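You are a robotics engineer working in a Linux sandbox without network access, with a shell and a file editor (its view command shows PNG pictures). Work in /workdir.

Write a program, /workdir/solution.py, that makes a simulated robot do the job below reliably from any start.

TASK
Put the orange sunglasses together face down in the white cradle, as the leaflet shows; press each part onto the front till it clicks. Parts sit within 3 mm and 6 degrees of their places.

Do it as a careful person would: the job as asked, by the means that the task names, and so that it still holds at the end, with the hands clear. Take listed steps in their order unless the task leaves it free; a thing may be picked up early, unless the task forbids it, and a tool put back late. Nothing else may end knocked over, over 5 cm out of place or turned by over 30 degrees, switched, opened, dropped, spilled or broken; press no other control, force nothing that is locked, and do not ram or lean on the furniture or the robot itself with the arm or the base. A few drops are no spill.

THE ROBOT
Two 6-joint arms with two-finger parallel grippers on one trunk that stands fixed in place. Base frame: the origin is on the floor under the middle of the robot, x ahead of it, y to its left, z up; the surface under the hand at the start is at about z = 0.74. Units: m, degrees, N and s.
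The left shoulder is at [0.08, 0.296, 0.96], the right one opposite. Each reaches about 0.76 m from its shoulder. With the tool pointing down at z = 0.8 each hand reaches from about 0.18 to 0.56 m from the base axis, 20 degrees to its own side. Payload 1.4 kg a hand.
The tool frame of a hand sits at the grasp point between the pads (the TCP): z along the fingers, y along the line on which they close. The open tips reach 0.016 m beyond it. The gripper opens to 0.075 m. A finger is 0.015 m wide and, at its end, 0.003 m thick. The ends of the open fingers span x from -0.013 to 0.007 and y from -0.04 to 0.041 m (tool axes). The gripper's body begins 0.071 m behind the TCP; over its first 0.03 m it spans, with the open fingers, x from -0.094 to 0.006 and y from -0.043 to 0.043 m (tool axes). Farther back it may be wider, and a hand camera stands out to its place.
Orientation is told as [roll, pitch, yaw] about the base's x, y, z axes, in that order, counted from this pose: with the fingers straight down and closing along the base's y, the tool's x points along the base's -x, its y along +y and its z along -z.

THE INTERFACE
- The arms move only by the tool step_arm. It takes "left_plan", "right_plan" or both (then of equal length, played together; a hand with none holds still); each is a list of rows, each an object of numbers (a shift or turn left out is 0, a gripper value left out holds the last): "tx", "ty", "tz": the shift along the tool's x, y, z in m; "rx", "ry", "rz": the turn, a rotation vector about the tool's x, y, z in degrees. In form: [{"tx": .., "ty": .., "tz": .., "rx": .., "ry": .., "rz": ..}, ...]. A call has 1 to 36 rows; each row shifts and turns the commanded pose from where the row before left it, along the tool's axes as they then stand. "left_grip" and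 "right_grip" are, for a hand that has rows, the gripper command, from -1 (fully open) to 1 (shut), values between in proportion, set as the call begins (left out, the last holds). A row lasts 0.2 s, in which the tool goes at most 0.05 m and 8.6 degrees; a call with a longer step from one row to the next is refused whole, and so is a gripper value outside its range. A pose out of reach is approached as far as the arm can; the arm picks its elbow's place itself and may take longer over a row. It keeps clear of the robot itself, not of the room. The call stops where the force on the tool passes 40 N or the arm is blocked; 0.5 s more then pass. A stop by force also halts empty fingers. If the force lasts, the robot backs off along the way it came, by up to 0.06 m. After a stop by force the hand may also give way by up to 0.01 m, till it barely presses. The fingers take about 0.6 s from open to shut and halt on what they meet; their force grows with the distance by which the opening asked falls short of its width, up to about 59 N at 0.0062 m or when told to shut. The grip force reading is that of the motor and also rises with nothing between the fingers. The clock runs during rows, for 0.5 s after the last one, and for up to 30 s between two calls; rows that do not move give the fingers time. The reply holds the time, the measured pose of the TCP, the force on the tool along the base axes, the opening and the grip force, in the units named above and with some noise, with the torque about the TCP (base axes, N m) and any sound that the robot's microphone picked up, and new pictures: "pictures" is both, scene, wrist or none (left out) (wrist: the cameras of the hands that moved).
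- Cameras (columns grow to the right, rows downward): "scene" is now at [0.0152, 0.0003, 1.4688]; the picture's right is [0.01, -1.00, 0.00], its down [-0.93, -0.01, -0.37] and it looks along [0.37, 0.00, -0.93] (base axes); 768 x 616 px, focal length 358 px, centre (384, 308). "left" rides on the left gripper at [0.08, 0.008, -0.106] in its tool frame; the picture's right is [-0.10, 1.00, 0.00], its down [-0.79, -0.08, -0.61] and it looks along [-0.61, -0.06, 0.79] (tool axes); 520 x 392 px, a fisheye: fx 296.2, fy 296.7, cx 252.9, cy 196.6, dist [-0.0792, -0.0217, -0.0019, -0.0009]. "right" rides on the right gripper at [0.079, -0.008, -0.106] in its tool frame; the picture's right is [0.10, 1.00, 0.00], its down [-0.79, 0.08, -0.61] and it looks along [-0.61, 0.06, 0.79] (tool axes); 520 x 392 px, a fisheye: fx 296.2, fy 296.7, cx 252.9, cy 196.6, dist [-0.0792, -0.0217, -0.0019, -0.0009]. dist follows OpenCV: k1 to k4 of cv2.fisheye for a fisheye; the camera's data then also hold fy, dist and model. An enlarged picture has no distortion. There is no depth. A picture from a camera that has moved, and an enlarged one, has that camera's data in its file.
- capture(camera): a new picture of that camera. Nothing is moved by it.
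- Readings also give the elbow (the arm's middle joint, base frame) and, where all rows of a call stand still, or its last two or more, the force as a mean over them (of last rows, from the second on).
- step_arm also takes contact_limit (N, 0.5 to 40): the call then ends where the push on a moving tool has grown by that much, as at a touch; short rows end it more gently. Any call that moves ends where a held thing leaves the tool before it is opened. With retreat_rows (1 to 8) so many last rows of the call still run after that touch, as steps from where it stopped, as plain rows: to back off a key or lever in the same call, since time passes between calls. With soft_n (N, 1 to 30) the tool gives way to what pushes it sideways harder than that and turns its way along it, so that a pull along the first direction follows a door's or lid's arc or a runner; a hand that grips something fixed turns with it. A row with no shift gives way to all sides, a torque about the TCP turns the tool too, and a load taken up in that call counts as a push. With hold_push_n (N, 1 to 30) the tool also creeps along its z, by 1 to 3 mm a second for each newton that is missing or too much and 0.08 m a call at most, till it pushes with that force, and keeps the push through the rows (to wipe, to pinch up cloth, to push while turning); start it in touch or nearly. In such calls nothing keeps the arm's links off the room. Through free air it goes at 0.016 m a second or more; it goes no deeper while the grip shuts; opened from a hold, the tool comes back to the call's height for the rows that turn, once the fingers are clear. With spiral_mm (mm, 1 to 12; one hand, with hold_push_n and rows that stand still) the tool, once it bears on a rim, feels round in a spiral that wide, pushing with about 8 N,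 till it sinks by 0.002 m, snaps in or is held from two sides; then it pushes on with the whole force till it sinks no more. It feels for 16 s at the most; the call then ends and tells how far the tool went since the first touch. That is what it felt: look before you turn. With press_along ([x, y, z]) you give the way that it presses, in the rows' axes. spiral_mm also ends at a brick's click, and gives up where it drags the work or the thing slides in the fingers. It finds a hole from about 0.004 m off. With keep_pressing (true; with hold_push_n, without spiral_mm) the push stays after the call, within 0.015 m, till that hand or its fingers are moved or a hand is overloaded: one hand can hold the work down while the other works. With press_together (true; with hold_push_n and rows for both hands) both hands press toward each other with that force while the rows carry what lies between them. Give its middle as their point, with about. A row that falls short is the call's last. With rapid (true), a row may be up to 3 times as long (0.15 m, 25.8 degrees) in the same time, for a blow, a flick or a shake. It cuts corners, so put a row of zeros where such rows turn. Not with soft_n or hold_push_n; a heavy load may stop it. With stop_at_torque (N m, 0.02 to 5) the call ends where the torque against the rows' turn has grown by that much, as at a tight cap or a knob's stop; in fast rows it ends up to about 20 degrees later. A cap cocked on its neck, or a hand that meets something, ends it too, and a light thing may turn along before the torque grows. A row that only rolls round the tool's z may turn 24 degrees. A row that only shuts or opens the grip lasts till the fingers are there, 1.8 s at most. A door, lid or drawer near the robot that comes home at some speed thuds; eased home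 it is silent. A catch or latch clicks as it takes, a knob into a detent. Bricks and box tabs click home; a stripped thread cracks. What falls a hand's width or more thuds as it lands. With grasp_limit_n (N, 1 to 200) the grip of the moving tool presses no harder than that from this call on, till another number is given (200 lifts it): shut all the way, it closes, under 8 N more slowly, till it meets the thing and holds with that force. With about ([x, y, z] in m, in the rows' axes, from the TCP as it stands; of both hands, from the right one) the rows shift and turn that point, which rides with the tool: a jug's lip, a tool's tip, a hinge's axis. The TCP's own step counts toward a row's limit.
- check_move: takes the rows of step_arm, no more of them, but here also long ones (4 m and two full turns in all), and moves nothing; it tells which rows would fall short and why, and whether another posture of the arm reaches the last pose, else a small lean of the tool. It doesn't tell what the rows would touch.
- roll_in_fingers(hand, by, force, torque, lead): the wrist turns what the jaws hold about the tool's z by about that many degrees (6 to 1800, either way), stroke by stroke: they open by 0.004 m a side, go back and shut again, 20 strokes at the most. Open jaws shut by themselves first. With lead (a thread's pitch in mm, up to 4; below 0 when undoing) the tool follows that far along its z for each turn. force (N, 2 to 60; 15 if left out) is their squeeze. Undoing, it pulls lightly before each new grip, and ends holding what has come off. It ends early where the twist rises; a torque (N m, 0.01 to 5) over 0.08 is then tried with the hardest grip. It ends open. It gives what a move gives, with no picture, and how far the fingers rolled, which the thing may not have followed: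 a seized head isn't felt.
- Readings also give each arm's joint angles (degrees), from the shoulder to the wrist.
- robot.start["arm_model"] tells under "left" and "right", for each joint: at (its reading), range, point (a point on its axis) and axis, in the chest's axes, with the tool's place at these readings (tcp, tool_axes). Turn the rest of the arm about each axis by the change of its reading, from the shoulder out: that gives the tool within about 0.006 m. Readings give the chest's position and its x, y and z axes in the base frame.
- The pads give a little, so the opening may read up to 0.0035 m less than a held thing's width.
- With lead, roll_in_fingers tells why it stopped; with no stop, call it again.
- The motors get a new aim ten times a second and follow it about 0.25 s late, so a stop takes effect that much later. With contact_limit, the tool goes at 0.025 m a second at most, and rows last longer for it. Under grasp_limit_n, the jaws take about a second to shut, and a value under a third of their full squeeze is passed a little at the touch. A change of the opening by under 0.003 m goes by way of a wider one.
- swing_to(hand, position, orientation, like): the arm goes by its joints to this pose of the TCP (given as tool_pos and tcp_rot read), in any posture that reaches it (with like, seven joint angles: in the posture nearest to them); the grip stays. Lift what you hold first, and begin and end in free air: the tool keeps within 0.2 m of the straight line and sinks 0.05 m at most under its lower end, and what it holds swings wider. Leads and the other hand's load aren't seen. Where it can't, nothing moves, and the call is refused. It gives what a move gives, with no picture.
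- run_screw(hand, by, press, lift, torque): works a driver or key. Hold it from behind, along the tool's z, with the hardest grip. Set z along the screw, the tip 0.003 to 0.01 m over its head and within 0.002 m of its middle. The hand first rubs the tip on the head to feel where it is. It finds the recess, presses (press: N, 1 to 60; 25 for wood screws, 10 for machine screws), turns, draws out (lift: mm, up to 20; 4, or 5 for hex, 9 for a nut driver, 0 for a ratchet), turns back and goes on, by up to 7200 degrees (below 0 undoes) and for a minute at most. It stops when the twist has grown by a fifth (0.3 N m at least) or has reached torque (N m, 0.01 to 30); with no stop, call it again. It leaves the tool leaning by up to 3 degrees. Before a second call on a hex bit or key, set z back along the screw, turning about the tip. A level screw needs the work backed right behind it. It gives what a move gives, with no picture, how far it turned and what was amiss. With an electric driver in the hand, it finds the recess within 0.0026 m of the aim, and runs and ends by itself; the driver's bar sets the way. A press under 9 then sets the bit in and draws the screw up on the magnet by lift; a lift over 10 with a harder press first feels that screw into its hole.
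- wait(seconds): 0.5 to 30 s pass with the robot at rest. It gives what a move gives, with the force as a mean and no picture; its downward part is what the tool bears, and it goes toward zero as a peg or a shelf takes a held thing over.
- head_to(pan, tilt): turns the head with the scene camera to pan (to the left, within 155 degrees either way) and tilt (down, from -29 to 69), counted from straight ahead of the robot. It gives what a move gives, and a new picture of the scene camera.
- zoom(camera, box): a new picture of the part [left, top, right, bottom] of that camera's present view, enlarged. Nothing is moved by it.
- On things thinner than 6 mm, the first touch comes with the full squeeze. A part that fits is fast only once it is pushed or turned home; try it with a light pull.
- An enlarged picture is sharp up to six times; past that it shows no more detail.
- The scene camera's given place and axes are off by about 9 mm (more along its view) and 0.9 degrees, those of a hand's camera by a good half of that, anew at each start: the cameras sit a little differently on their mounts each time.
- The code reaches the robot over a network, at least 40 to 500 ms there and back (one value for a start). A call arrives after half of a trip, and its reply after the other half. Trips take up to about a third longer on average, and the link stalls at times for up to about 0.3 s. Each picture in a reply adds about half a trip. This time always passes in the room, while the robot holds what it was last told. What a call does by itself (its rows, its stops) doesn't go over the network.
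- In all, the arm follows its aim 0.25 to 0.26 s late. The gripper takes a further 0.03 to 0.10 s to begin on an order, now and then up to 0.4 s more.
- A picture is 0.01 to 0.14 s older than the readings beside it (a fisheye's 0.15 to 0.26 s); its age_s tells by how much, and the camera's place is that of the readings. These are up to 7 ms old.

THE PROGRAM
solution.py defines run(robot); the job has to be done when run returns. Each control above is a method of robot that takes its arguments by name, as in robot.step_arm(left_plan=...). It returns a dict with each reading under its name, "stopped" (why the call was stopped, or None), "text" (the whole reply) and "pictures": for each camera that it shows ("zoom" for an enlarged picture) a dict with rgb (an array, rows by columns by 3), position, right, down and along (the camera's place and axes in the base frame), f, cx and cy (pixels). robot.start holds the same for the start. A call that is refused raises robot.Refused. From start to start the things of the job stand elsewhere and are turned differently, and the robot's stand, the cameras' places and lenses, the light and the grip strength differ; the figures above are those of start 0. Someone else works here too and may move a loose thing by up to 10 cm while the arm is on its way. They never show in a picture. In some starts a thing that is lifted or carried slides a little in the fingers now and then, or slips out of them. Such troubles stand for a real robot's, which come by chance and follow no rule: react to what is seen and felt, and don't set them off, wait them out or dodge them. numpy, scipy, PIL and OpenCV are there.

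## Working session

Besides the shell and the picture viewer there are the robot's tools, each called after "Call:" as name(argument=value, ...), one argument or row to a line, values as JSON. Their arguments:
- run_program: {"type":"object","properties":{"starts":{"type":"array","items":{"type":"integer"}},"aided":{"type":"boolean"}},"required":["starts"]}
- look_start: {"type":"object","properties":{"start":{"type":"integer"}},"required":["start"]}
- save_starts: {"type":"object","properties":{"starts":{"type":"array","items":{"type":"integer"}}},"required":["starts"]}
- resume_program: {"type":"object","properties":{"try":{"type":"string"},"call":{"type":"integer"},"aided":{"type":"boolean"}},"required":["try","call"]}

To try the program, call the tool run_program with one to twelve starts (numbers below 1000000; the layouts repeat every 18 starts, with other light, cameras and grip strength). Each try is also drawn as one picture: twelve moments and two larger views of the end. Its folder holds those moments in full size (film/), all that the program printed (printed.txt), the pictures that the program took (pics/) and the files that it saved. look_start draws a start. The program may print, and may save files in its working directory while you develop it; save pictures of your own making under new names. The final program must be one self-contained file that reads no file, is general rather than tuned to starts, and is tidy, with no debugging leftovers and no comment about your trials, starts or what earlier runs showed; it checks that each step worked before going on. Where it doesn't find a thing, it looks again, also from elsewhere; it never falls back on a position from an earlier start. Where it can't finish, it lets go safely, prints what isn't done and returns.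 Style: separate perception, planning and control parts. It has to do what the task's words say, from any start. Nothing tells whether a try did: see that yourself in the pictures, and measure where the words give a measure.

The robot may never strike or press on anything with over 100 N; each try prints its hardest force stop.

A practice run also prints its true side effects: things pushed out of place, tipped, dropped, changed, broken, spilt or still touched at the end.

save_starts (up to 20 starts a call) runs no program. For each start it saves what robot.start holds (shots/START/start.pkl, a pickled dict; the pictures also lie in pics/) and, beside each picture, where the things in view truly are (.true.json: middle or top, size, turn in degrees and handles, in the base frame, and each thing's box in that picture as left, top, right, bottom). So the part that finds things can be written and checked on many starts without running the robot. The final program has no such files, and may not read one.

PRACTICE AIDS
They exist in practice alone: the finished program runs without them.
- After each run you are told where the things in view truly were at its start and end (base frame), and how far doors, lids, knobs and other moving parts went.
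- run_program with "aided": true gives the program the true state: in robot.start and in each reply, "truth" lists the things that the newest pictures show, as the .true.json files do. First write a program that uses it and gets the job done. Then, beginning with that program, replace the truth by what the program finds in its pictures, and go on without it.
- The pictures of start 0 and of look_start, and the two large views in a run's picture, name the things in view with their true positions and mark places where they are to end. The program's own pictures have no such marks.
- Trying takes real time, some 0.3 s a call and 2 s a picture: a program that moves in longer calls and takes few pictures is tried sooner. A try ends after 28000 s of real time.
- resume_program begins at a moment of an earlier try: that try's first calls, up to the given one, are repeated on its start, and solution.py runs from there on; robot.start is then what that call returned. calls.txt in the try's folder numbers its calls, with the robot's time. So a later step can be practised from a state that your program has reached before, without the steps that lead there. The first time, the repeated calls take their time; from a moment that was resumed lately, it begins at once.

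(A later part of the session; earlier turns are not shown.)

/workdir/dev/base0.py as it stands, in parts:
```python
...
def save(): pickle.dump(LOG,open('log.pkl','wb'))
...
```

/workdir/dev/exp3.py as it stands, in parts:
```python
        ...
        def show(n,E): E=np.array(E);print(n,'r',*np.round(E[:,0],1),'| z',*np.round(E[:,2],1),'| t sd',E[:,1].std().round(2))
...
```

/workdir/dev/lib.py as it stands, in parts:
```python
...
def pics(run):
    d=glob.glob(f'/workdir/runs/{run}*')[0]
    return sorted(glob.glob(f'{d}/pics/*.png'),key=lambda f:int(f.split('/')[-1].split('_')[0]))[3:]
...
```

```bash
cd /workdir; cat > dev/show.sh <<'E'
#!/bin/bash
# show.sh RUN_start pattern
sed -e 's/  */ /g; s/\[ /[/g; s/ \]/]/g' /workdir/runs/$1/log.txt | grep -E "${2:-.}" | cut -c1-${3:-170}
E
chmod +x dev/show.sh; dev/show.sh 017_start0 | sed -n '1,200p' | grep -vE "^ |calib|found|check" 
```

```text
[18 f6 p9] cradle (457.5,52.0,762.0 yaw -89.9 tilt 0.0)
[22 f10 p12] cradle (457.4,52.0,762.0 yaw -89.9 tilt 0.1) [-0.3 0.2 0.2 0.5 -1.7 1.5 4.4 -3.6]
[27 f14 p15] cradle (457.6,51.9,762.3 yaw -89.8 tilt 0.3) [0.5 -0.1 -0.2 -2. 1.8 -2.5 -8. -2.]
[30 f15 p17] == front left lean 5
[32 f16 p18] seen (531.2,285.1,763.6 yaw -83.0 tilt 0.2) [2.9 -0.4 -48.8 -0.5 -0.2 0.8]
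[35 f17 p19] seen (530.6,285.4,763.2 yaw -83.1 tilt 0.3) [-0.9 -0.3 -13.6 0. 0. -0.1]
[37 f18 p20] seen (530.5,284.6,763.7 yaw -83.2 tilt 0.2) [-0.7 -0. 0.1 -0.2 0.1 0.]
[40 f19 p21] held 0.0211 0.98 [-0.1 0.5 -0.3 0. 0.1 -0.1] [-0. -0.2 -0.2 0.1 -0.2 -0.1]
[43 f22 p23] hover [0. -0.1 0.2 -0.2 -0.2 -0.1] [-0.1 -3.2 34.5 0.3 -0.4 -0.7]
[45 f24 p24] hover [-0.3 -0.3 0.1 -0.1 -0.2 -0.1] [0.7 2.4 7.5 0.3 0.7 0.6]
[47 f26 p25] hover [0.3 -0.2 0.1 -0.1 -0.2 -0.1] [-1.1 1.2 6.6 0. 0.2 0.2]
[49 f28 p26] hover [-0.2 -0.4 0.1 -0.1 -0.1 -0.] [0.1 0.8 7.1 0.2 0. 0.1]
[51 f30 p27] hover [-0.2 -0.2 -0.1 -0.2 -0. 0.] [-0.2 0.1 6.2 0.1 -0.1 -0.1]
[51 f30 p27] elbow 58.2
[52 f30 p27] down [-0.3 -0.3 0.9 -0.2 0. -0.2] [-1.1, -0.7, 5.2]
[57 f33 p29] part 0.79 [-0.1 -1.5 2. -0.5 -0.6 -0.3]
[61 f35 p32] == right lens left lean 10
[63 f36 p33] seen (327.8,322.3,762.4 yaw -62.0 tilt 0.1) [4.1 -1.1 -46.9 -0.1 0.9 -0.1]
[65 f37 p34] seen (327.5,323.5,762.2 yaw -61.7 tilt 0.3) [-4.5 0.3 -14.5 -0.1 0.3 0.5]
[67 f38 p35] seen (328.0,322.9,762.3 yaw -61.7 tilt 0.3) [0.1 -1.2 0.2 -0.2 0.3 0.1]
[70 f39 p36] held 0.0398 0.79 [0.1 -1.3 0.6 -1.2 -0.3 -0.7] [0.3 -0.2 0.8 -1.4 -0.6 -0.7]
[73 f42 p38] hover [0.2 1.3 -0.4 -0.5 -0. -0.3] [1.5 -4.3 33.8 0.4 -0.5 -0.6]
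[75 f44 p39] hover [-0.7 0.9 -0.1 -0.7 -0. -0.1] [-0.3 1. 15.8 0.4 0.6 0.7]
[77 f46 p40] hover [-0.1 0.7 -0.3 -0.7 -0. -0.1] [-0.9 -0.2 13.9 0.3 -0.1 0.1]
[79 f48 p41] hover [0.1 0.4 -0. -0.6 -0. -0.2] [-0.4 -0.1 5.9 0.2 -0.1 0.2]
[79 f48 p41] elbow 59.9
[80 f48 p41] down [-0. -0.4 2.3 -0.2 0.1 0.1] [-0.6, -0.2, 4.8]
[86 f48 p41] finger 5 [0.3 -1.4 1.2 0. 0.1 -0.2] [-5.6, 3.0, 7.5] 1
[89 f52 p42] play 0.75 [-0.3 0.3 0. 0. -0. 0.2]
[90 f53 p43] part 1.0 [0.6 1.3 -1.9 -0.5 -0.2 -0.2]
[93 f54 p45] == left lens left lean 0
[95 f55 p46] seen (369.6,244.4,762.3 yaw -61.5 tilt 0.2) [1.4 0.6 -47. -0.7 0.4 1.]
[97 f56 p47] seen (369.6,244.9,762.2 yaw -61.5 tilt 0.1) [-0.7 0.2 -14.3 -0.4 0.4 -0.7]
[99 f57 p48] seen (369.4,244.6,761.9 yaw -61.7 tilt 0.2) [0.4 0.4 -0.5 0.1 0. -0.5]
[102 f58 p49] held 0.0398 0.93 [0.2 0.2 0.1 -0. -0.3 0.6] [0.6 -0.2 -0.3 0. -0.3 0.1]
[105 f61 p51] hover [-0.1 -1.7 -0.4 -0.7 0.7 -0.4] [2.6 1.9 31.1 1.1 -1.5 0.7]
[107 f63 p52] hover [-1.5 0.4 -0.5 -0.6 0.1 -0.] [-1.8 -2.6 17. -0.1 1.4 -0.5]
[109 f65 p53] hover [-0.5 0.3 0. -0.3 -0. -0.1] [1.1 0.8 13.6 -0.2 -0. -0.2]
[111 f67 p54] hover [-0.3 0.3 0.1 -0.4 0.1 -0.1] [-0.5 -0.9 13.7 0.3 0.1 0.2]
[113 f69 p55] hover [0.4 -0.2 0.1 -0.3 0. -0.1] [0.2 0.5 6.3 0. 0. 0.2]
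[115 f71 p56] hover [-0.3 0.1 -0.1 -0.3 0.1 -0.] [-0.2 -0.6 5.9 -0.2 0. -0.]
[115 f71 p56] elbow 64.3
[116 f71 p56] down [-0.1 -1.4 0.4 -0.3 0. -0.] [-1.4, 0.1, 3.4]
[122 f71 p56] finger 5 [0.1 -0.7 1.6 0.1 0.1 -0.1] [2.3, -2.8, 9.3] 1
[125 f75 p57] play 0.74 [-0.1 -0.5 0. 0. 0. -0.]
[126 f76 p58] part 1.0 [0.1 0.6 -2.2 -0.5 -0.2 1.4]
[130 f78 p61] == nose pad right lean 15
[133 f79 p62] seen (359.8,-50.6,738.4 yaw 61.4 tilt 0.1) [-3.1 2.2 -50.3 0.3 0.7 0.4]
[135 f80 p63] seen (359.4,-49.6,737.5 yaw 61.6 tilt 0.2) [-2.8 0.9 -14.7 -0.3 0.3 0.2]
[137 f81 p64] seen (359.8,-49.1,737.6 yaw 61.5 tilt 0.0) [-0.8 0.6 0.6 0.1 -0.1 -0.2]
[140 f82 p65] held 0.0122 0.94 [-0.2 -0.7 -0.5 0.4 0.1 -1.] [-0.2 -1.7 -0.1 0.3 0.1 -1.]
[144 f85 p67] hover [-0.1 -4.2 0.4 0.4 -0.3 0.5] [5.9 -5.6 17.5 -2.9 -1. 0.5]
[146 f87 p68] hover [-0.1 0.5 1.7 0.4 0.1 0.1] [4.5 -4.7 4.1 -0.5 -1.3 -0.8]
[148 f89 p69] hover [0.9 0. 0.7 0.2 -0. -0.] [-0.4 0.6 9.3 -0.1 0.1 -0.]
[150 f91 p70] hover [0. -0.6 -0.3 0. -0.1 0.1] [-0.5 2. 13.9 0.4 0.2 -0.3]
[152 f93 p71] hover [0.2 -0.4 -0.7 0. -0. 0.] [-0.9 0.4 12.7 0.1 0.5 0.2]
[154 f95 p72] hover [0.4 0.1 -0.6 0. -0. -0.] [-0.1 -0.8 12.1 0.1 -0.1 -0.1]
[156 f97 p73] hover [0.1 0.2 0.6 0.1 -0. -0.] [0.7 -0.9 8.3 -0. -0.1 -0.1]
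[157 f97 p73] elbow 30.6
[158 f97 p73] down [-0.8 1.4 8.4 0.6 0.3 -0.2] [-0.6, 1.5, 0.8]
[160 f97 p74] press 5 [-1.1 1.8 0.8 0.7 0.5 0.] [3.3, 4.2, 8.5] 0
[161 f97 p74] press 12 [-1.4 2.3 -0.4 0.8 0.6 0.] [-2.2, -1.5, 12.7] 0
[162 f97 p74] press 18 [-1.9 2.4 -2. 0.8 0.8 0.3] [0.7, 0.3, 19.5] 0
Traceback (most recent call last):
TypeError: 'NoneType' object is not subscriptable
END frame front [0.46, 0.05, 0.769] -90.0 0
END sun lens [0.457, 0.016, 0.767] -90.0 0
END sun lens [0.457, 0.085, 0.767] -88.0 0
END nose pad [0.462, 0.053, 0.779] -89.0 2
END brow bar [0.561, 0.12, 0.746] 107.0 0
END temple arm [0.478, -0.18, 0.82] -94.0 0
END temple arm [0.474, -0.24, 0.82] -94.0 0
```

```bash
cd /workdir; for s in 2 5; do dev/show.sh 017_start$s | sed -n '/== nose pad/,$p' | grep -vE "^ |calib|found|check|Trace|Type" | sed -E 's/hover \[[^]]*\]/h/' | cut -c1-110; done
```

```text
[146 f85 p64] == nose pad right lean 15
[148 f86 p65] seen (310.7,-270.1,737.4 yaw -41.1 tilt 0.1) [4.9 -5.7 -49.9 0.5 0.3 0.6]
[151 f87 p66] seen (310.3,-270.5,736.8 yaw -41.6 tilt 0.1) [-3.9 -0.1 -13.3 -0. -0.2 -0.5]
[153 f88 p67] seen (310.6,-270.1,736.3 yaw -41.7 tilt 0.2) [0.1 0.2 -0.6 -0.3 -0. -0.4]
[156 f89 p68] held 0.0122 0.91 [-0. 0.8 0.4 0.1 -0.1 -0.1] [-0. 1. -0.1 0.1 -0.1 -0.1]
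[159 f92 p70] h [2.4 -3.9 31.8 -0.4 0.1 0.9]
[161 f94 p71] h [-0.1 1.9 11. 0.8 -0.4 -1.1]
[163 f96 p72] h [-0.5 0.1 10.6 -0.2 -0.2 -0.2]
[163 f96 p72] elbow 60.5
[164 f96 p72] down [-0.4 0.1 2.6 0.2 0.2 0.1] [2.9, 2.4, 6.6]
[166 f96 p73] press 5 [-0.7 0.9 1.4 0.3 0.3 0.1] [-1.0, 0.3, 7.2] 0
[167 f96 p73] press 12 [-1.1 1.2 -4.9 0.4 0.3 0.2] [0.5, 1.6, 15.0] 1
[173 f100 p75] play 0.82 [0.1 -0.7 0. 0. -0. -0.1]
[174 f101 p76] part 0.84 [-0.9 -0.4 -4.3 0.9 -0.2 0.6]
[177 f102 p78] == brow bar right lean 20
[179 f103 p79] seen (455.9,-313.3,736.9 yaw 175.9 tilt 0.5) [-3.2 -5.8 -46.4 0.2 -0. -0.5]
[182 f104 p80] seen (456.1,-312.6,737.1 yaw 176.0 tilt 0.4) [-4.6 -0.3 -12.9 -0.1 -0.2 0.2]
[184 f105 p81] seen (456.0,-312.9,737.0 yaw 176.0 tilt 0.4) [-0.1 0.3 0.5 0. 0.1 -0.4]
[187 f106 p82] held 0.0082 1.0 [-0.5 -0. 0.8 0. 0.2 -0.] [-0.2 -0. 1.2 0. 0.3 -0.]
[190 f109 p84] h [1.6 -3.1 34.5 0.3 -0.5 0.]
[192 f111 p85] h [0.6 0.9 16.1 -0. -0.2 -0.2]
[194 f113 p86] h [0.1 -1.5 12.2 0.1 -0. 0.4]
[196 f115 p87] h [-0.9 1.6 7.7 0.3 0.1 0.]
[198 f117 p88] h [0.7 -1. 12.1 -0.5 -0.2 -0.3]
[200 f119 p89] h [-0.3 -0.2 5.7 0.1 0.2 0.2]
[200 f119 p89] elbow 55.5
[201 f119 p89] down [0.2 -0.8 4.5 -0. 0. -0.2] [0.0, 1.4, 5.6]
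[203 f119 p90] press 5 [-0.1 -0.8 4.2 -0. 0. -0.2] [-1.9, -0.4, 7.3] 0
[204 f119 p90] press 12 [-0.8 -1.3 2.8 0.1 0.2 -0.1] [-7.0, -3.9, 10.8] 0
[205 f119 p90] press 18 [-1.5 -0.8 1. -0. 0.6 -0.1] [-0.9, -1.0, 20.4] 0
[207 f119 p91] spiral [-0. 1.7 -3.7 1.1 4.7 0.9] : [0.0007, -0.0028, -0.0063]
c ): it sank and bears again, or is held fro 1
[212 f123 p93] play 0.85 [0.6 -0.6 0. 0. -0. 0.]
[213 f124 p94] part 0.64 [0.8 2.1 1. 9.7 -2.2 0.6]
[217 f126 p97] == left temple right lean 30
[219 f127 p98] seen (541.8,-165.8,758.9 yaw -103.4 tilt 0.4) [1.1 -2.7 -84.6 1.8 0.8 1.2]
[222 f128 p99] seen (540.4,-167.1,759.1 yaw -100.3 tilt 0.3) [-1.6 3.2 -85.8 1.1 -0.3 3.]
[224 f129 p100] seen (538.6,-166.0,760.1 yaw -99.3 tilt 0.2) [0.4 -0.5 1.4 0.6 -0.3 0.7]
[226 f130 p101] seen (538.3,-165.8,760.2 yaw -98.7 tilt 0.2) [-4.6 2. 1.7 0.1 -0.6 1.]
[229 f131 p102] held 0.0043 1.0 [0.2 1.5 2.2 -0. -0.1 0.] [0.2 -4.1 1.4 -0.6 -0.1 0.]
[232 f134 p104] h [-0.8 -5.2 32.8 -0.4 0.9 1.3]
[234 f136 p105] h [3.4 0.5 15.1 0.2 -0.7 -1.1]
[236 f138 p106] h [1.4 -2.2 11.4 -0.3 -0.5 0.1]
[238 f140 p107] h [-0.4 0.5 13.7 -0.1 0.3 -0.1]
[240 f142 p108] h [-0.6 0.7 12.7 0.1 0. -0.3]
[242 f144 p109] h [-0.2 0.4 12.2 0. 0. 0.2]
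[242 f144 p109] elbow 53.8
[243 f144 p109] down [0.2 0.1 10.2 0.1 -0.2 0.3] [1.5, 2.1, 8.2]
[245 f144 p110] press 5 [-0.9 2. 10.2 0.5 0. 0.3] [2.3, 3.4, 9.0] 0
END frame front [0.46, 0.001, 0.77] -89.0 1
END sun lens [0.458, -0.034, 0.768] -88.0 1
END sun lens [0.457, 0.035, 0.767] -89.0 1
END nose pad [0.462, 0.001, 0.774] -89.0 1
END brow bar [0.483, 0.001, 0.774] 91.0 1
END temple arm [0.466, 0.069, 0.845] -91.0 3
END temple arm [0.529, -0.214, 0.82] -97.0 0
[133 f77 p60] == nose pad right lean 5
[136 f78 p61] seen (292.2,-30.3,738.0 yaw 24.5 tilt 0.1) [5.5 -7. -51. 0.7 0.2 0.6]
[138 f79 p62] seen (291.8,-29.2,737.6 yaw 24.7 tilt 0.1) [0.1 -0.6 -15.3 0.1 0.1 0.2]
[140 f80 p63] seen (292.1,-29.4,737.9 yaw 24.2 tilt 0.1) [-0.5 0.8 1. -0. -0.1 -0.5]
[143 f81 p64] held 0.012 0.91 [-0. 0.4 -0.3 0.2 -0.1 -0.2] [-0. -0.2 0.6 0.1 -0.1 -0.2]
[146 f84 p66] h [-3.8 2.3 33.4 1.2 0.7 0.5]
[148 f86 p67] h [5.4 -1.9 6.6 0.2 -1.5 -1.]
[150 f88 p68] h [-1.4 0.7 13.7 0.1 0.2 0.]
[152 f90 p69] h [0.5 0.7 9.2 -0. 0.1 0.1]
[154 f92 p70] h [0.3 0.1 10.4 0. -0.1 -0.3]
[154 f92 p70] elbow 28.4
[155 f92 p70] down [1.6 -1.4 3.3 -0.3 -0. 0.4] [4.8, 3.5, 4.6]
[157 f92 p71] press 5 [1.3 -1.6 3.1 -0.5 0.2 0.4] [2.3, 3.1, 6.0] 0
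[158 f92 p71] press 12 [0.2 -2.7 0.8 -0.6 0.6 0.6] [2.0, 1.1, 14.6] 0
[159 f92 p71] press 18 [-0.8 -3.5 -0.1 -0.8 1. 0.5] [1.9, 0.3, 21.0] 0
[161 f92 p72] spiral [0.9 0. -3. 1.5 3.9 -0.] : [0.0019, -0.0024, -0.0052]
c ): it sank and bears again, or is held fro 1
[167 f96 p74] play 0.75 [0.8 0.1 0. 0. -0. 0.2]
[168 f97 p75] part 0.8 [-0.7 -1.1 -3.6 0.1 -0.7 0.7]
[172 f99 p78] == brow bar right lean 20
[175 f100 p79] seen (442.0,-301.6,736.9 yaw 77.6 tilt 0.4) [-0.1 10.7 -52.7 -0.2 0.2 0.5]
[178 f101 p80] seen (441.2,-302.5,736.2 yaw 77.5 tilt 0.4) [-4.4 0.8 -13.8 -0.3 -0.1 -0.1]
[180 f102 p81] seen (441.1,-302.3,736.3 yaw 77.5 tilt 0.4) [-0. 0.5 -0.6 0.4 0.2 0.1]
[183 f103 p82] held 0.008 1.0 [0.5 0.1 -0.5 0. 0.4 0.2] [0.3 0.1 -1.1 0. 0.6 0.2]
[187 f106 p84] h [-0.9 -0.1 35.2 -0.1 0.6 0.]
[189 f108 p85] h [0.8 -1. 15.1 -0.1 -0.2 -0.]
[191 f110 p86] h [-0.1 0.7 16.9 -0.4 0.2 -0.2]
[193 f112 p87] h [-0.4 0. 10.5 0.1 0.1 0.1]
[193 f112 p87] elbow 53.4
[194 f112 p87] down [-0. 0.6 3.7 -0. 0.1 -0.1] [-3.5, -1.2, 1.5]
[196 f112 p88] press 5 [0.3 0.3 -1.3 0. 0.1 -0.1] [-0.9, -0.5, 7.2] 1
[201 f116 p90] play 0.85 [1. -0.2 0. 0. -0. 0.2]
[202 f117 p91] part 0.54 [-10.5 3.4 11.2 7.1 -0.4 -0.2]
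[206 f119 p94] == left temple right lean 40
[208 f120 p95] seen (386.3,-133.2,757.9 yaw -58.7 tilt 0.2) [-8. -6.9 -82.9 0.9 0.1 0.2]
[210 f121 p96] seen (387.1,-134.7,757.2 yaw -59.1 tilt 0.3) [-1.6 1.7 -86.5 -0.2 0.2 0.4]
[212 f122 p97] seen (385.3,-133.6,759.2 yaw -58.8 tilt 0.3) [3.2 0.9 2. -0.8 -0.1 -0.1]
[214 f123 p98] seen (386.4,-133.1,759.3 yaw -58.6 tilt 0.3) [-1.4 -0.8 1. 0.3 -0.6 -0.2]
[217 f124 p99] held 0.0045 1.0 [-0.4 -1.5 -2.6 -0. 0.4 0.] [-0.4 -4.1 -2.7 -0.6 0.4 0.]
[220 f127 p101] h [-1. 2.8 31.5 -0.2 0.6 0.9]
[222 f129 p102] h [3.1 -1.3 14.8 0.8 -0.6 -1.2]
[224 f131 p103] h [-0.3 0.7 14.4 0.1 -0.1 -0.1]
[226 f133 p104] h [1.1 -0.7 12.1 -0.2 -0.2 0.2]
[228 f135 p105] h [-1.1 0.7 14.7 0.1 0.1 -0.2]
[230 f137 p106] h [0.8 -1. 12.1 -0.1 -0.1 0.1]
[232 f139 p107] h [-0.8 0.4 12.4 0. 0.2 -0.1]
[233 f139 p107] elbow 57.7
[234 f139 p107] down [0.1 2.2 10.1 0.4 0. 0.2] [0.1, 1.9, 6.6]
[236 f139 p108] press 5 [-1.2 3.2 10. 0.7 0.2 0.2] [-0.2, 0.4, 5.4] 0
END frame front [0.41, 0.051, 0.77] -89.0 1
END sun lens [0.407, 0.016, 0.768] 92.0 1
END sun lens [0.407, 0.085, 0.767] 90.0 1
END nose pad [0.412, 0.051, 0.774] -89.0 1
END brow bar [0.433, 0.051, 0.774] -90.0 1
END temple arm [0.419, 0.119, 0.845] -91.0 2
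END temple arm [0.414, -0.195, 0.82] -60.0 0
```

```bash
cd /workdir; for s in 0 2 5; do grep spiral runs/017_start$s/trace.txt | cut -c1-420; done; dev/show.sh 017_start4 'END|play|part|down|elbow|==|press|spiral|cradle' | cut -c1-100; python3 - <<'E'
exec(open('/workdir/dev/lib.py').read())
ims=[]
for r,ids in(('017_start2',(110,111)),('017_start5',(108,109)),('017_start0',(74,75))):
    P=pics(r)
    for i in ids: ims.append(np.array(Image.open(P[i]).convert('RGB'))[100:420,130:390])
Image.fromarray(np.hstack(ims)).save('pics/t1.png')
E
```

```text
164 step_arm right {'right_plan': 8, 'hold_push_n': 18, 'press_along': [0.27, -0.01, 0.96], 'spiral_mm': 4} t 329.5 [0.4695, 0.0595, 0.7923] [1.2, 1.9, 11.1] 0.0122 33.5 None ['the right tool went since the first touch: [0.0001, -0.0005, 0.0001]']
207 step_arm right {'right_plan': 8, 'hold_push_n': 18, 'press_along': [0.35, -0.0, 0.94], 'spiral_mm': 4} t 474.7 [0.4816, 0.0149, 0.7887] [4.3, 2.5, 7.2] 0.0082 40.7 stopped in row 8 (right hand): it sank and bears again, or is held from two sides; the commanded pose is now the measured one ['the right tool went since the first touch: [0.0007, -0.0028, -0.0063]', 'heard: snap', 'stopped in row 8 (right hand): it sa
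247 step_arm right {'right_plan': 8, 'hold_push_n': 18, 'press_along': [0.52, 0.0, 0.85], 'spiral_mm': 4} t 565.9 [0.4669, 0.0739, 0.8683] [-2.0, -5.4, 7.5] 0.0043 33.5 None ['the right tool went since the first touch: [-0.0004, -0.0003, -0.0008]']
161 step_arm right {'right_plan': 8, 'hold_push_n': 18, 'press_along': [0.07, -0.02, 1.0], 'spiral_mm': 4} t 339.5 [0.4206, 0.0485, 0.7854] [4.3, 3.7, 5.7] 0.012 31.5 stopped in row 8 (right hand): it sank and bears again, or is held from two sides; the commanded pose is now the measured one ['the right tool went since the first touch: [0.0019, -0.0024, -0.0052]', 'heard: snap', 'stopped in row 8 (right hand): it san
238 step_arm right {'right_plan': 8, 'hold_push_n': 18, 'press_along': [0.66, 0.01, 0.75], 'spiral_mm': 4} t 515.4 [0.4231, 0.1179, 0.8684] [0.1, 2.4, 12.0] 0.0045 33.1 None ['the right tool went since the first touch: [-0.0004, 0.0004, -0.0014]']
[18 f6 p9] cradle (400.8,104.4,762.0 yaw -89.5 tilt 0.0)
[22 f10 p12] cradle (400.8,104.4,762.2 yaw -89.6 tilt 0.1) [0.4 -0. -0.1 -1. -0.6 -1.6 -6.3 1.2]
[27 f14 p15] cradle (401.0,104.1,762.7 yaw -89.4 tilt 0.5) [0.3 -0.1 -0.1 -2.9 0.1 -1.7 -16.8 5.2]
[30 f15 p17] == front left lean 0
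[52 f30 p27] elbow 78.2
[53 f30 p27] down [-0.2 -1.5 1.7 -0.2 -0.1 0.1] [4.8, -2.1, 7.2]
[58 f33 p29] part 0.84 [-0.3 -1.4 2.1 -5.3 -0.7 0.3]
[62 f35 p32] == right lens left lean 0
[85 f50 p42] elbow 76.6
[86 f50 p42] down [-0.9 -1.6 2.4 -0.1 -0.1 0.1] [-0.2, -1.2, 4.1]
[95 f54 p43] play 0.91 [-0.9 -1.9 -0. -0. -0. 0.5]
[96 f55 p44] part 1.0 [0.7 0.4 -1.2 -3.2 -0. 0.5]
[99 f56 p46] == left lens left lean 0
[120 f71 p56] elbow 91.6
[121 f71 p56] down [-0.6 -1.7 2.4 -0.1 0.1 0.1] [1.4, -0.6, 7.6]
[130 f75 p57] play 0.79 [-0.2 -0.6 0. -0. -0. -0.6]
[131 f76 p58] part 1.0 [-0.4 0.7 -1.4 -0.8 -0.8 -0.3]
[134 f77 p60] == nose pad right lean 25
[154 f90 p69] elbow 53.8
[155 f90 p69] down [0.8 -1.2 4.3 0. -0.1 0.] [-1.7, -2.9, 2.7]
[157 f90 p70] press 5 [-1.6 0.6 3. 0.5 0.4 0.2] [-0.9, -1.1, 1.6] 0
[158 f90 p70] press 12 [-0.5 0.3 -3.3 0.6 0.2 0.2] [-0.5, 0.7, 13.4] 1
[163 f94 p72] play 0.84 [-0.6 -2. 0. -0. -0. -1.9]
[164 f95 p73] part 0.95 [-1.5 1.3 -2. -1.8 -1.7 1.7]
END frame front [0.408, 0.101, 0.771] -93.0 2
END sun lens [0.403, 0.066, 0.769] 88.0 2
END sun lens [0.406, 0.135, 0.768] -92.0 2
END nose pad [0.41, 0.1, 0.775] -90.0 2
END brow bar [0.547, 0.054, 0.746] 73.0 0
END temple arm [0.48, -0.109, 0.82] -84.0 0
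END temple arm [0.487, -0.169, 0.82] -84.0 0
```

View /workdir/pics/t1.png

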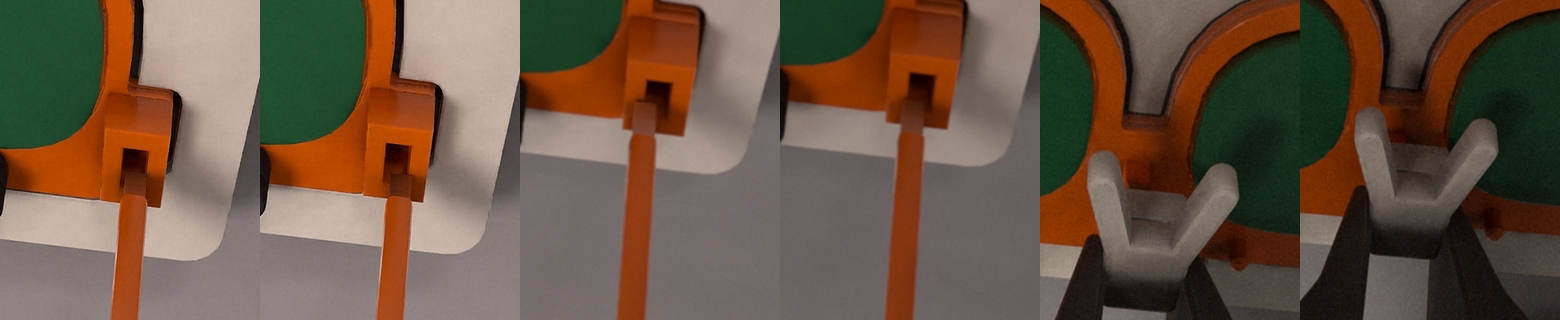

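```bash
cd /workdir && ls && wc -l src/*.py dev/*.py && cat build.sh && cat src/00_head.py src/10_shapes.py src/15_things.py
```

```text
__pycache__
build.sh
dev
pics
runs
shots
solution.py
src
start0
tile.py
    70 src/00_head.py
   122 src/10_shapes.py
    88 src/15_things.py
   226 src/20_track.py
   132 src/30_scene.py
   154 src/35_eye.py
    84 src/40_chain.py
   194 src/45_plan.py
   122 src/50_hand.py
   236 src/60_job.py
    12 dev/an1.py
     7 dev/an2.py
    22 dev/an3.py
    14 dev/an4.py
    14 dev/an5.py
    15 dev/an6.py
    79 dev/base0.py
    12 dev/col.py
     7 dev/ed.py
    63 dev/exp1.py
    94 dev/exp2.py
    17 dev/exp3.py
    23 dev/fit2.py
    31 dev/fit3.py
    21 dev/fit4.py
    14 dev/fit_front.py
    12 dev/fits.py
    63 dev/hook.py
    22 dev/lib.py
   100 dev/models.py
    29 dev/reach.py
    29 dev/reach2.py
    19 dev/rect.py
    14 dev/sheet.py
     8 dev/t2.py
    13 dev/t3.py
    15 dev/t_scene.py
  2197 total
#!/bin/bash
# usage: build.sh [experiment.py] | build.sh final
cd /workdir
if [ "$1" = final ]; then cat src/*.py > solution.py
elif [ -n "$1" ]; then cat src/[0-8]*.py "$1" dev/hook.py > solution.py
else cat src/*.py dev/hook.py > solution.py; fi
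python3 -m py_compile solution.py && wc -l solution.py
"""Assembles the orange sunglasses in the white cradle, in the order of the leaflet."""

import cv2
import numpy as np
from scipy.spatial.transform import Rotation

MM = 0.001
UP = np.array([0.0, 0.0, 1.0])


# ======================================================================================
# Geometry: poses are 4 x 4 matrices, lengths metres, angles degrees
# ======================================================================================

def pose(rotation=None, position=(0, 0, 0)):
    matrix = np.eye(4)
    if rotation is not None:
        matrix[:3, :3] = rotation
    matrix[:3, 3] = position
    return matrix


def shift(x=0.0, y=0.0, z=0.0):
    return pose(None, (x, y, z))


def turn(axis, degrees):
    return pose(Rotation.from_euler(axis, degrees, degrees=True).as_matrix())


def inverse(matrix):
    return pose(matrix[:3, :3].T, -matrix[:3, :3].T @ matrix[:3, 3])


def apply(matrix, points):
    return np.asarray(points) @ matrix[:3, :3].T + matrix[:3, 3]


def rotation_vector(matrix):
    return Rotation.from_matrix(matrix[:3, :3]).as_rotvec()


def angle_of(matrix):
    return np.degrees(np.linalg.norm(rotation_vector(matrix)))


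def yaw_of(matrix):
    return np.degrees(np.arctan2(matrix[1, 0], matrix[0, 0]))


def tilt_of(matrix):
    return np.degrees(np.arccos(np.clip(matrix[2, 2], -1, 1)))


def to_twist(matrix):
    """The six numbers of a small motion: shift (m) and rotation vector (radians)."""
    return np.r_[matrix[:3, 3], rotation_vector(matrix)]


def from_twist(twist):
    return pose(Rotation.from_rotvec(twist[3:]).as_matrix(), twist[:3])


def unit(vectors):
    return vectors / np.maximum(np.linalg.norm(vectors, axis=-1, keepdims=True), 1e-12)


def wrap(degrees, period=360.0):
    return (degrees + period / 2) % period - period / 2


# ======================================================================================
# Perception: shapes of the things (outlines in millimetres, counter-clockwise)
# ======================================================================================

def oval(half_x, half_y, power, x=0.0, y=0.0, count=40):
    """A superellipse."""
    angle = np.arange(count) * 2 * np.pi / count
    cos, sin = np.cos(angle), np.sin(angle)
    return np.c_[x + half_x * np.sign(cos) * np.abs(cos) ** (2 / power),
                 y + half_y * np.sign(sin) * np.abs(sin) ** (2 / power)]


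def grown(outline, by):
    """A smooth outline moved outward by a distance."""
    along = unit(np.roll(outline, -1, 0) - np.roll(outline, 1, 0))
    return outline + by * along[:, ::-1] * [1, -1]


def arc(x, y, radius, start, end, count=5):
    angle = np.radians(np.linspace(start, end, count))
    return np.c_[x + radius * np.cos(angle), y + radius * np.sin(angle)]


def box(half_x, half_y, radius=0.0, x=0.0, y=0.0):
    corners = [arc(x + sx * (half_x - radius), y + sy * (half_y - radius), radius,
                   90 * i, 90 * i + 90, 5 if radius else 1)
               for i, (sx, sy) in enumerate([(1, 1), (-1, 1), (-1, -1), (1, -1)])]
    return np.vstack(corners)


def mirrored(half):
    """A whole outline from its right half, given from the bottom to the top."""
    return np.vstack([half, half[::-1] * [-1, 1]])


class Prism:
    """An outline, with or without holes, drawn out from one height to another."""

    def __init__(self, outline, low, high, holes=(), top=None, place=np.eye(4)):
        def ring(flat, height):
            return apply(place, np.c_[flat, np.full(len(flat), height)] * MM)

        self.axis = place[:3, 2]
        self.rings = [(ring(outline, low), ring(outline if top is None else top, high))]
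        self.rings += [(ring(hole[::-1], low), ring(hole[::-1], high)) for hole in holes]

    def edges(self):
        """Yields the starts and ends of edges and the normals of the two faces at each."""
        for low, high in self.rings:
            next_low, next_high = np.roll(low, -1, 0), np.roll(high, -1, 0)
            wall = unit(np.cross(next_low - low, high - low))
            lid = np.tile(self.axis, (len(low), 1))
            yield high, next_high, wall, lid
            yield low, next_low, wall, -lid
            yield low, high, wall, np.roll(wall, 1, 0)


class Shape:
    """A solid made of prisms, with points strewn along its edges.

    Its contour is the silhouette or, with lids_only, the rim of its top faces. Of a thing that
    is sunk into another, only the edges above a height count.
    """

    def __init__(self, prisms, tone, bevel=0.0, spacing=1.0, lids_only=False, above=-1.0):
        self.prisms, self.tone, self.lids_only = prisms, tone, lids_only
        self.bevel = bevel * MM
        groups = [edge for prism in prisms
                  for i, edge in enumerate(prism.edges()) if i % 3 == 0 or not lids_only]
        start, end, first, second = (np.vstack(column) for column in zip(*groups))
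        length = np.linalg.norm(end - start, axis=1)
        counts = np.maximum(1, np.round(length / (spacing * MM))).astype(int)
        index = np.repeat(np.arange(len(start)), counts)
        part = np.concatenate([(np.arange(n) + 0.5) / n for n in counts])[:, None]
        self.first, self.second = first[index], second[index]
        self.tangents = unit(end - start)[index]
        inward = (self.first + self.second) / (1.001 + np.sum(self.first * self.second, 1))[:, None]
        self.points = start[index] * (1 - part) + end[index] * part - self.bevel * inward
        self.exposed = self.points[:, 2] > above * MM
        self.middle = (self.points.min(0) + self.points.max(0)) / 2

    def draw(self, view, place, mask=None):
        """Fills the shape's silhouette into a mask; place is its pose in the camera's frame."""
        mask = np.zeros(view.size[::-1], np.uint8) if mask is None else mask
        for prism in self.prisms:
            rings = [[np.round(np.clip(view.project(apply(place, ring)), -9e3, 9e3) * 8).astype(np.int32)
                      for ring in pair] for pair in prism.rings]
            for level in (1,) if self.lids_only else (0, 1):
                cv2.fillPoly(mask, [pair[level] for pair in rings], 1, shift=3)
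            if not self.lids_only:
                for low, high in rings:
                    for wall in np.stack([low, np.roll(low, -1, 0), np.roll(high, -1, 0), high], 1):
                        cv2.fillConvexPoly(mask, wall, 1, shift=3)
        return mask

    def contour_points(self, place, chosen):
        """The chosen edge points in the camera's frame, with the contour's outward normals."""
        points = apply(place, self.points[chosen])
        outward = (self.first if self.lids_only else self.first + self.second)[chosen] @ place[:3, :3].T
        normals = unit(np.cross(self.tangents[chosen] @ place[:3, :3].T, points))
        normals *= np.sign(np.sum(normals * outward, 1))[:, None]
        return points + self.bevel * normals, normals

    def contour(self, view, place, hidden=None):
        """Indices of the edge points that lie on the contour and in sight."""
        if self.lids_only:
            chosen = np.arange(len(self.points))
        else:
            sight = self.points - inverse(place)[:3, 3]
            grazed = np.sum(self.first * sight, 1) * np.sum(self.second * sight, 1) < 0
            chosen = np.flatnonzero(grazed & self.exposed)
        points, normals = self.contour_points(place, chosen)
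        pixels, across = view.project_edges(points, normals)
        inside = view.contains(pixels, 4) & (points[:, 2] > 0.02)
        chosen, pixels, across = chosen[inside], pixels[inside], across[inside]
        reach = 2.2 + 0.5 * self.bevel * view.focal / points[inside, 2:]
        clear = view.lookup(self.draw(view, place), pixels + across * reach) == 0
        if hidden is not None:
            clear &= view.lookup(hidden, pixels) == 0
        return chosen[clear]



TABLE_Z = 0.74
SIDES = (1, -1)
LENS_X, WALL_Z, LEDGE_Z, FACE_Z, SOCKET_Z, TANG = 34.5, 2.0, 3.1, 5.1, 14.2, 9.0
LEAFLET_WIDTH, LEAFLET_DEPTH, LEAFLET_HEIGHT = 0.42, 0.193, 0.265


def front_outline(margin=0.0):
    """The outline of the front; its origin lies between the lenses, its y points to the brow."""
    rim = oval(30.75 + margin, 25.36 + margin, 2.6, LENS_X)
    end = [[64.9 + margin, 7.1 - margin], [73.5 + margin, 7.1 - margin],
           [73.5 + margin, 23 + margin], [66 + margin, 23 + margin]]
    return mirrored(np.vstack([[[3.5 - margin, 2.1 - margin]], rim[20:], rim[:1], end,
                               arc(59, 24.15, 7 + margin, 0, 90)]))


def front_shape(empty_rims=SIDES, above=-1.0, place=np.eye(4)):
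    """The front, with holes in the rims that have no lens."""
    solids = [(front_outline(), 0, FACE_Z, [oval(26.4, 20.9, 2.8, side * LENS_X) for side in empty_rims])]
    for side in empty_rims:
        solids.append((oval(27, 21.5, 2.8, side * LENS_X), 0, LEDGE_Z, [oval(24, 18.5, 2.9, side * LENS_X)]))
    for side in SIDES:
        solids.append((box(6.05, 7.95, 0, side * 67.45, 15.05), 0, SOCKET_Z))
        solids.append((oval(1.8, 1.8, 2, side * 22, 26, 12), FACE_Z, 11))
    return Shape([Prism(*solid, place=place) for solid in solids], "orange", 0.7, above=above)


def cradle_shape():
    """The two walls of the cradle, in the frame of the front that lies in it."""
    slot, near, far = 18.1, -39.8, 46.0
    pocket = front_outline(1.09)
    pocket = pocket[:len(pocket) // 2]
    pocket = pocket[pocket[:, 0] > slot + 1]
    wall = np.vstack([[[slot, near]], arc(80, near + 7.9, 7.9, -90, 0), arc(80, far - 7.9, 7.9, 0, 90),
                      [[slot, far], [slot, pocket[-1, 1]]], pocket[::-1], [[slot, -23.0]]])
    return Shape([Prism(wall, 0, WALL_Z), Prism(wall[::-1] * [-1, 1], 0, WALL_Z)], "white", lids_only=True)


def pad_shape():
    top = mirrored(np.vstack([[[3.2, -7.45]], arc(8.73, -18.38, 2.06, -163, 17, 7), [[6.45, -4]],
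                              arc(4.55, 5.6, 1.9, 0, 90)]))
    return Shape([Prism(top, 7, 13), Prism(box(6.45, 7.5, 1.9), 0, 7)], "cream", 0.5, 0.6)


def temple_shape():
    """A temple on end; its origin lies on the shoulder above the tang, its hook points to -y."""
    outline = np.array([[5.7, 0], [3.26, 92.4], [-17.1, 129.6], [-24.1, 125.7], [-3.26, 90.7], [-5.7, 0]])
    on_edge = pose([[0, 0, 1], [1, 0, 0], [0, 1, 0]])
    return Shape([Prism(outline, -2.33, 2.33, place=on_edge)], "orange", 0.3)


def finger_shape(opening, whole=False):
    """The fingertips in the tool's frame or, if whole, all of the gripper that its camera sees."""
    levels = [(-30, 1.37, 15.29), (-11.18, 0.21, 7.71), (16, 0, 2.85)]  # height, inner and outer face
    prisms = []
    if whole:
        levels.insert(0, (-58, 1.4, 30))
        prisms.append(Prism(box(53, 70, 0, -41), -100, -54))
    for side in SIDES:
        def section(z, inner, outer):
            far, inner, outer = -4.07 - 0.94 * (16 - z), opening / 2 / MM + inner, opening / 2 / MM + outer
            return np.array([[far, inner], [7, inner], [7, outer], [far, outer]])[::side] * [1, side]

        prisms += [Prism(section(*low), low[0], high[0], top=section(*high))
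                   for low, high in zip(levels, levels[1:])]
    return Shape(prisms, "black", 0.1, 0.7)


def lens_shape(above=-1.0):
    return Shape([Prism(oval(26, 20.5, 2.8), 0, 4)], "green", 0.7, above=above)


class Kind:
    """A sort of thing: its shape, the heights above the table at which it rests, and its symmetry."""

    def __init__(self, name, shape, rests, period=360, seated_shape=None):
        self.name, self.shape, self.period = name, shape, period
        self.seated_shape = seated_shape or shape
        self.rests = [TABLE_Z + rest * MM for rest in rests]


CRADLE = Kind("cradle", cradle_shape(), [22])
FRONT = Kind("front", front_shape(), [24, 0], seated_shape=front_shape(above=WALL_Z + 0.5))
LENS = Kind("lens", lens_shape(), [24, 0], 180, lens_shape(above=2.0))
PAD = Kind("nose pad", pad_shape(), [0])
BAR = Kind("brow bar", Shape([Prism(box(42.5, 4.5, 4.4), 0, 12)], "black", 0.7), [0], 180)
TEMPLE = Kind("temple", temple_shape(), [20])
```

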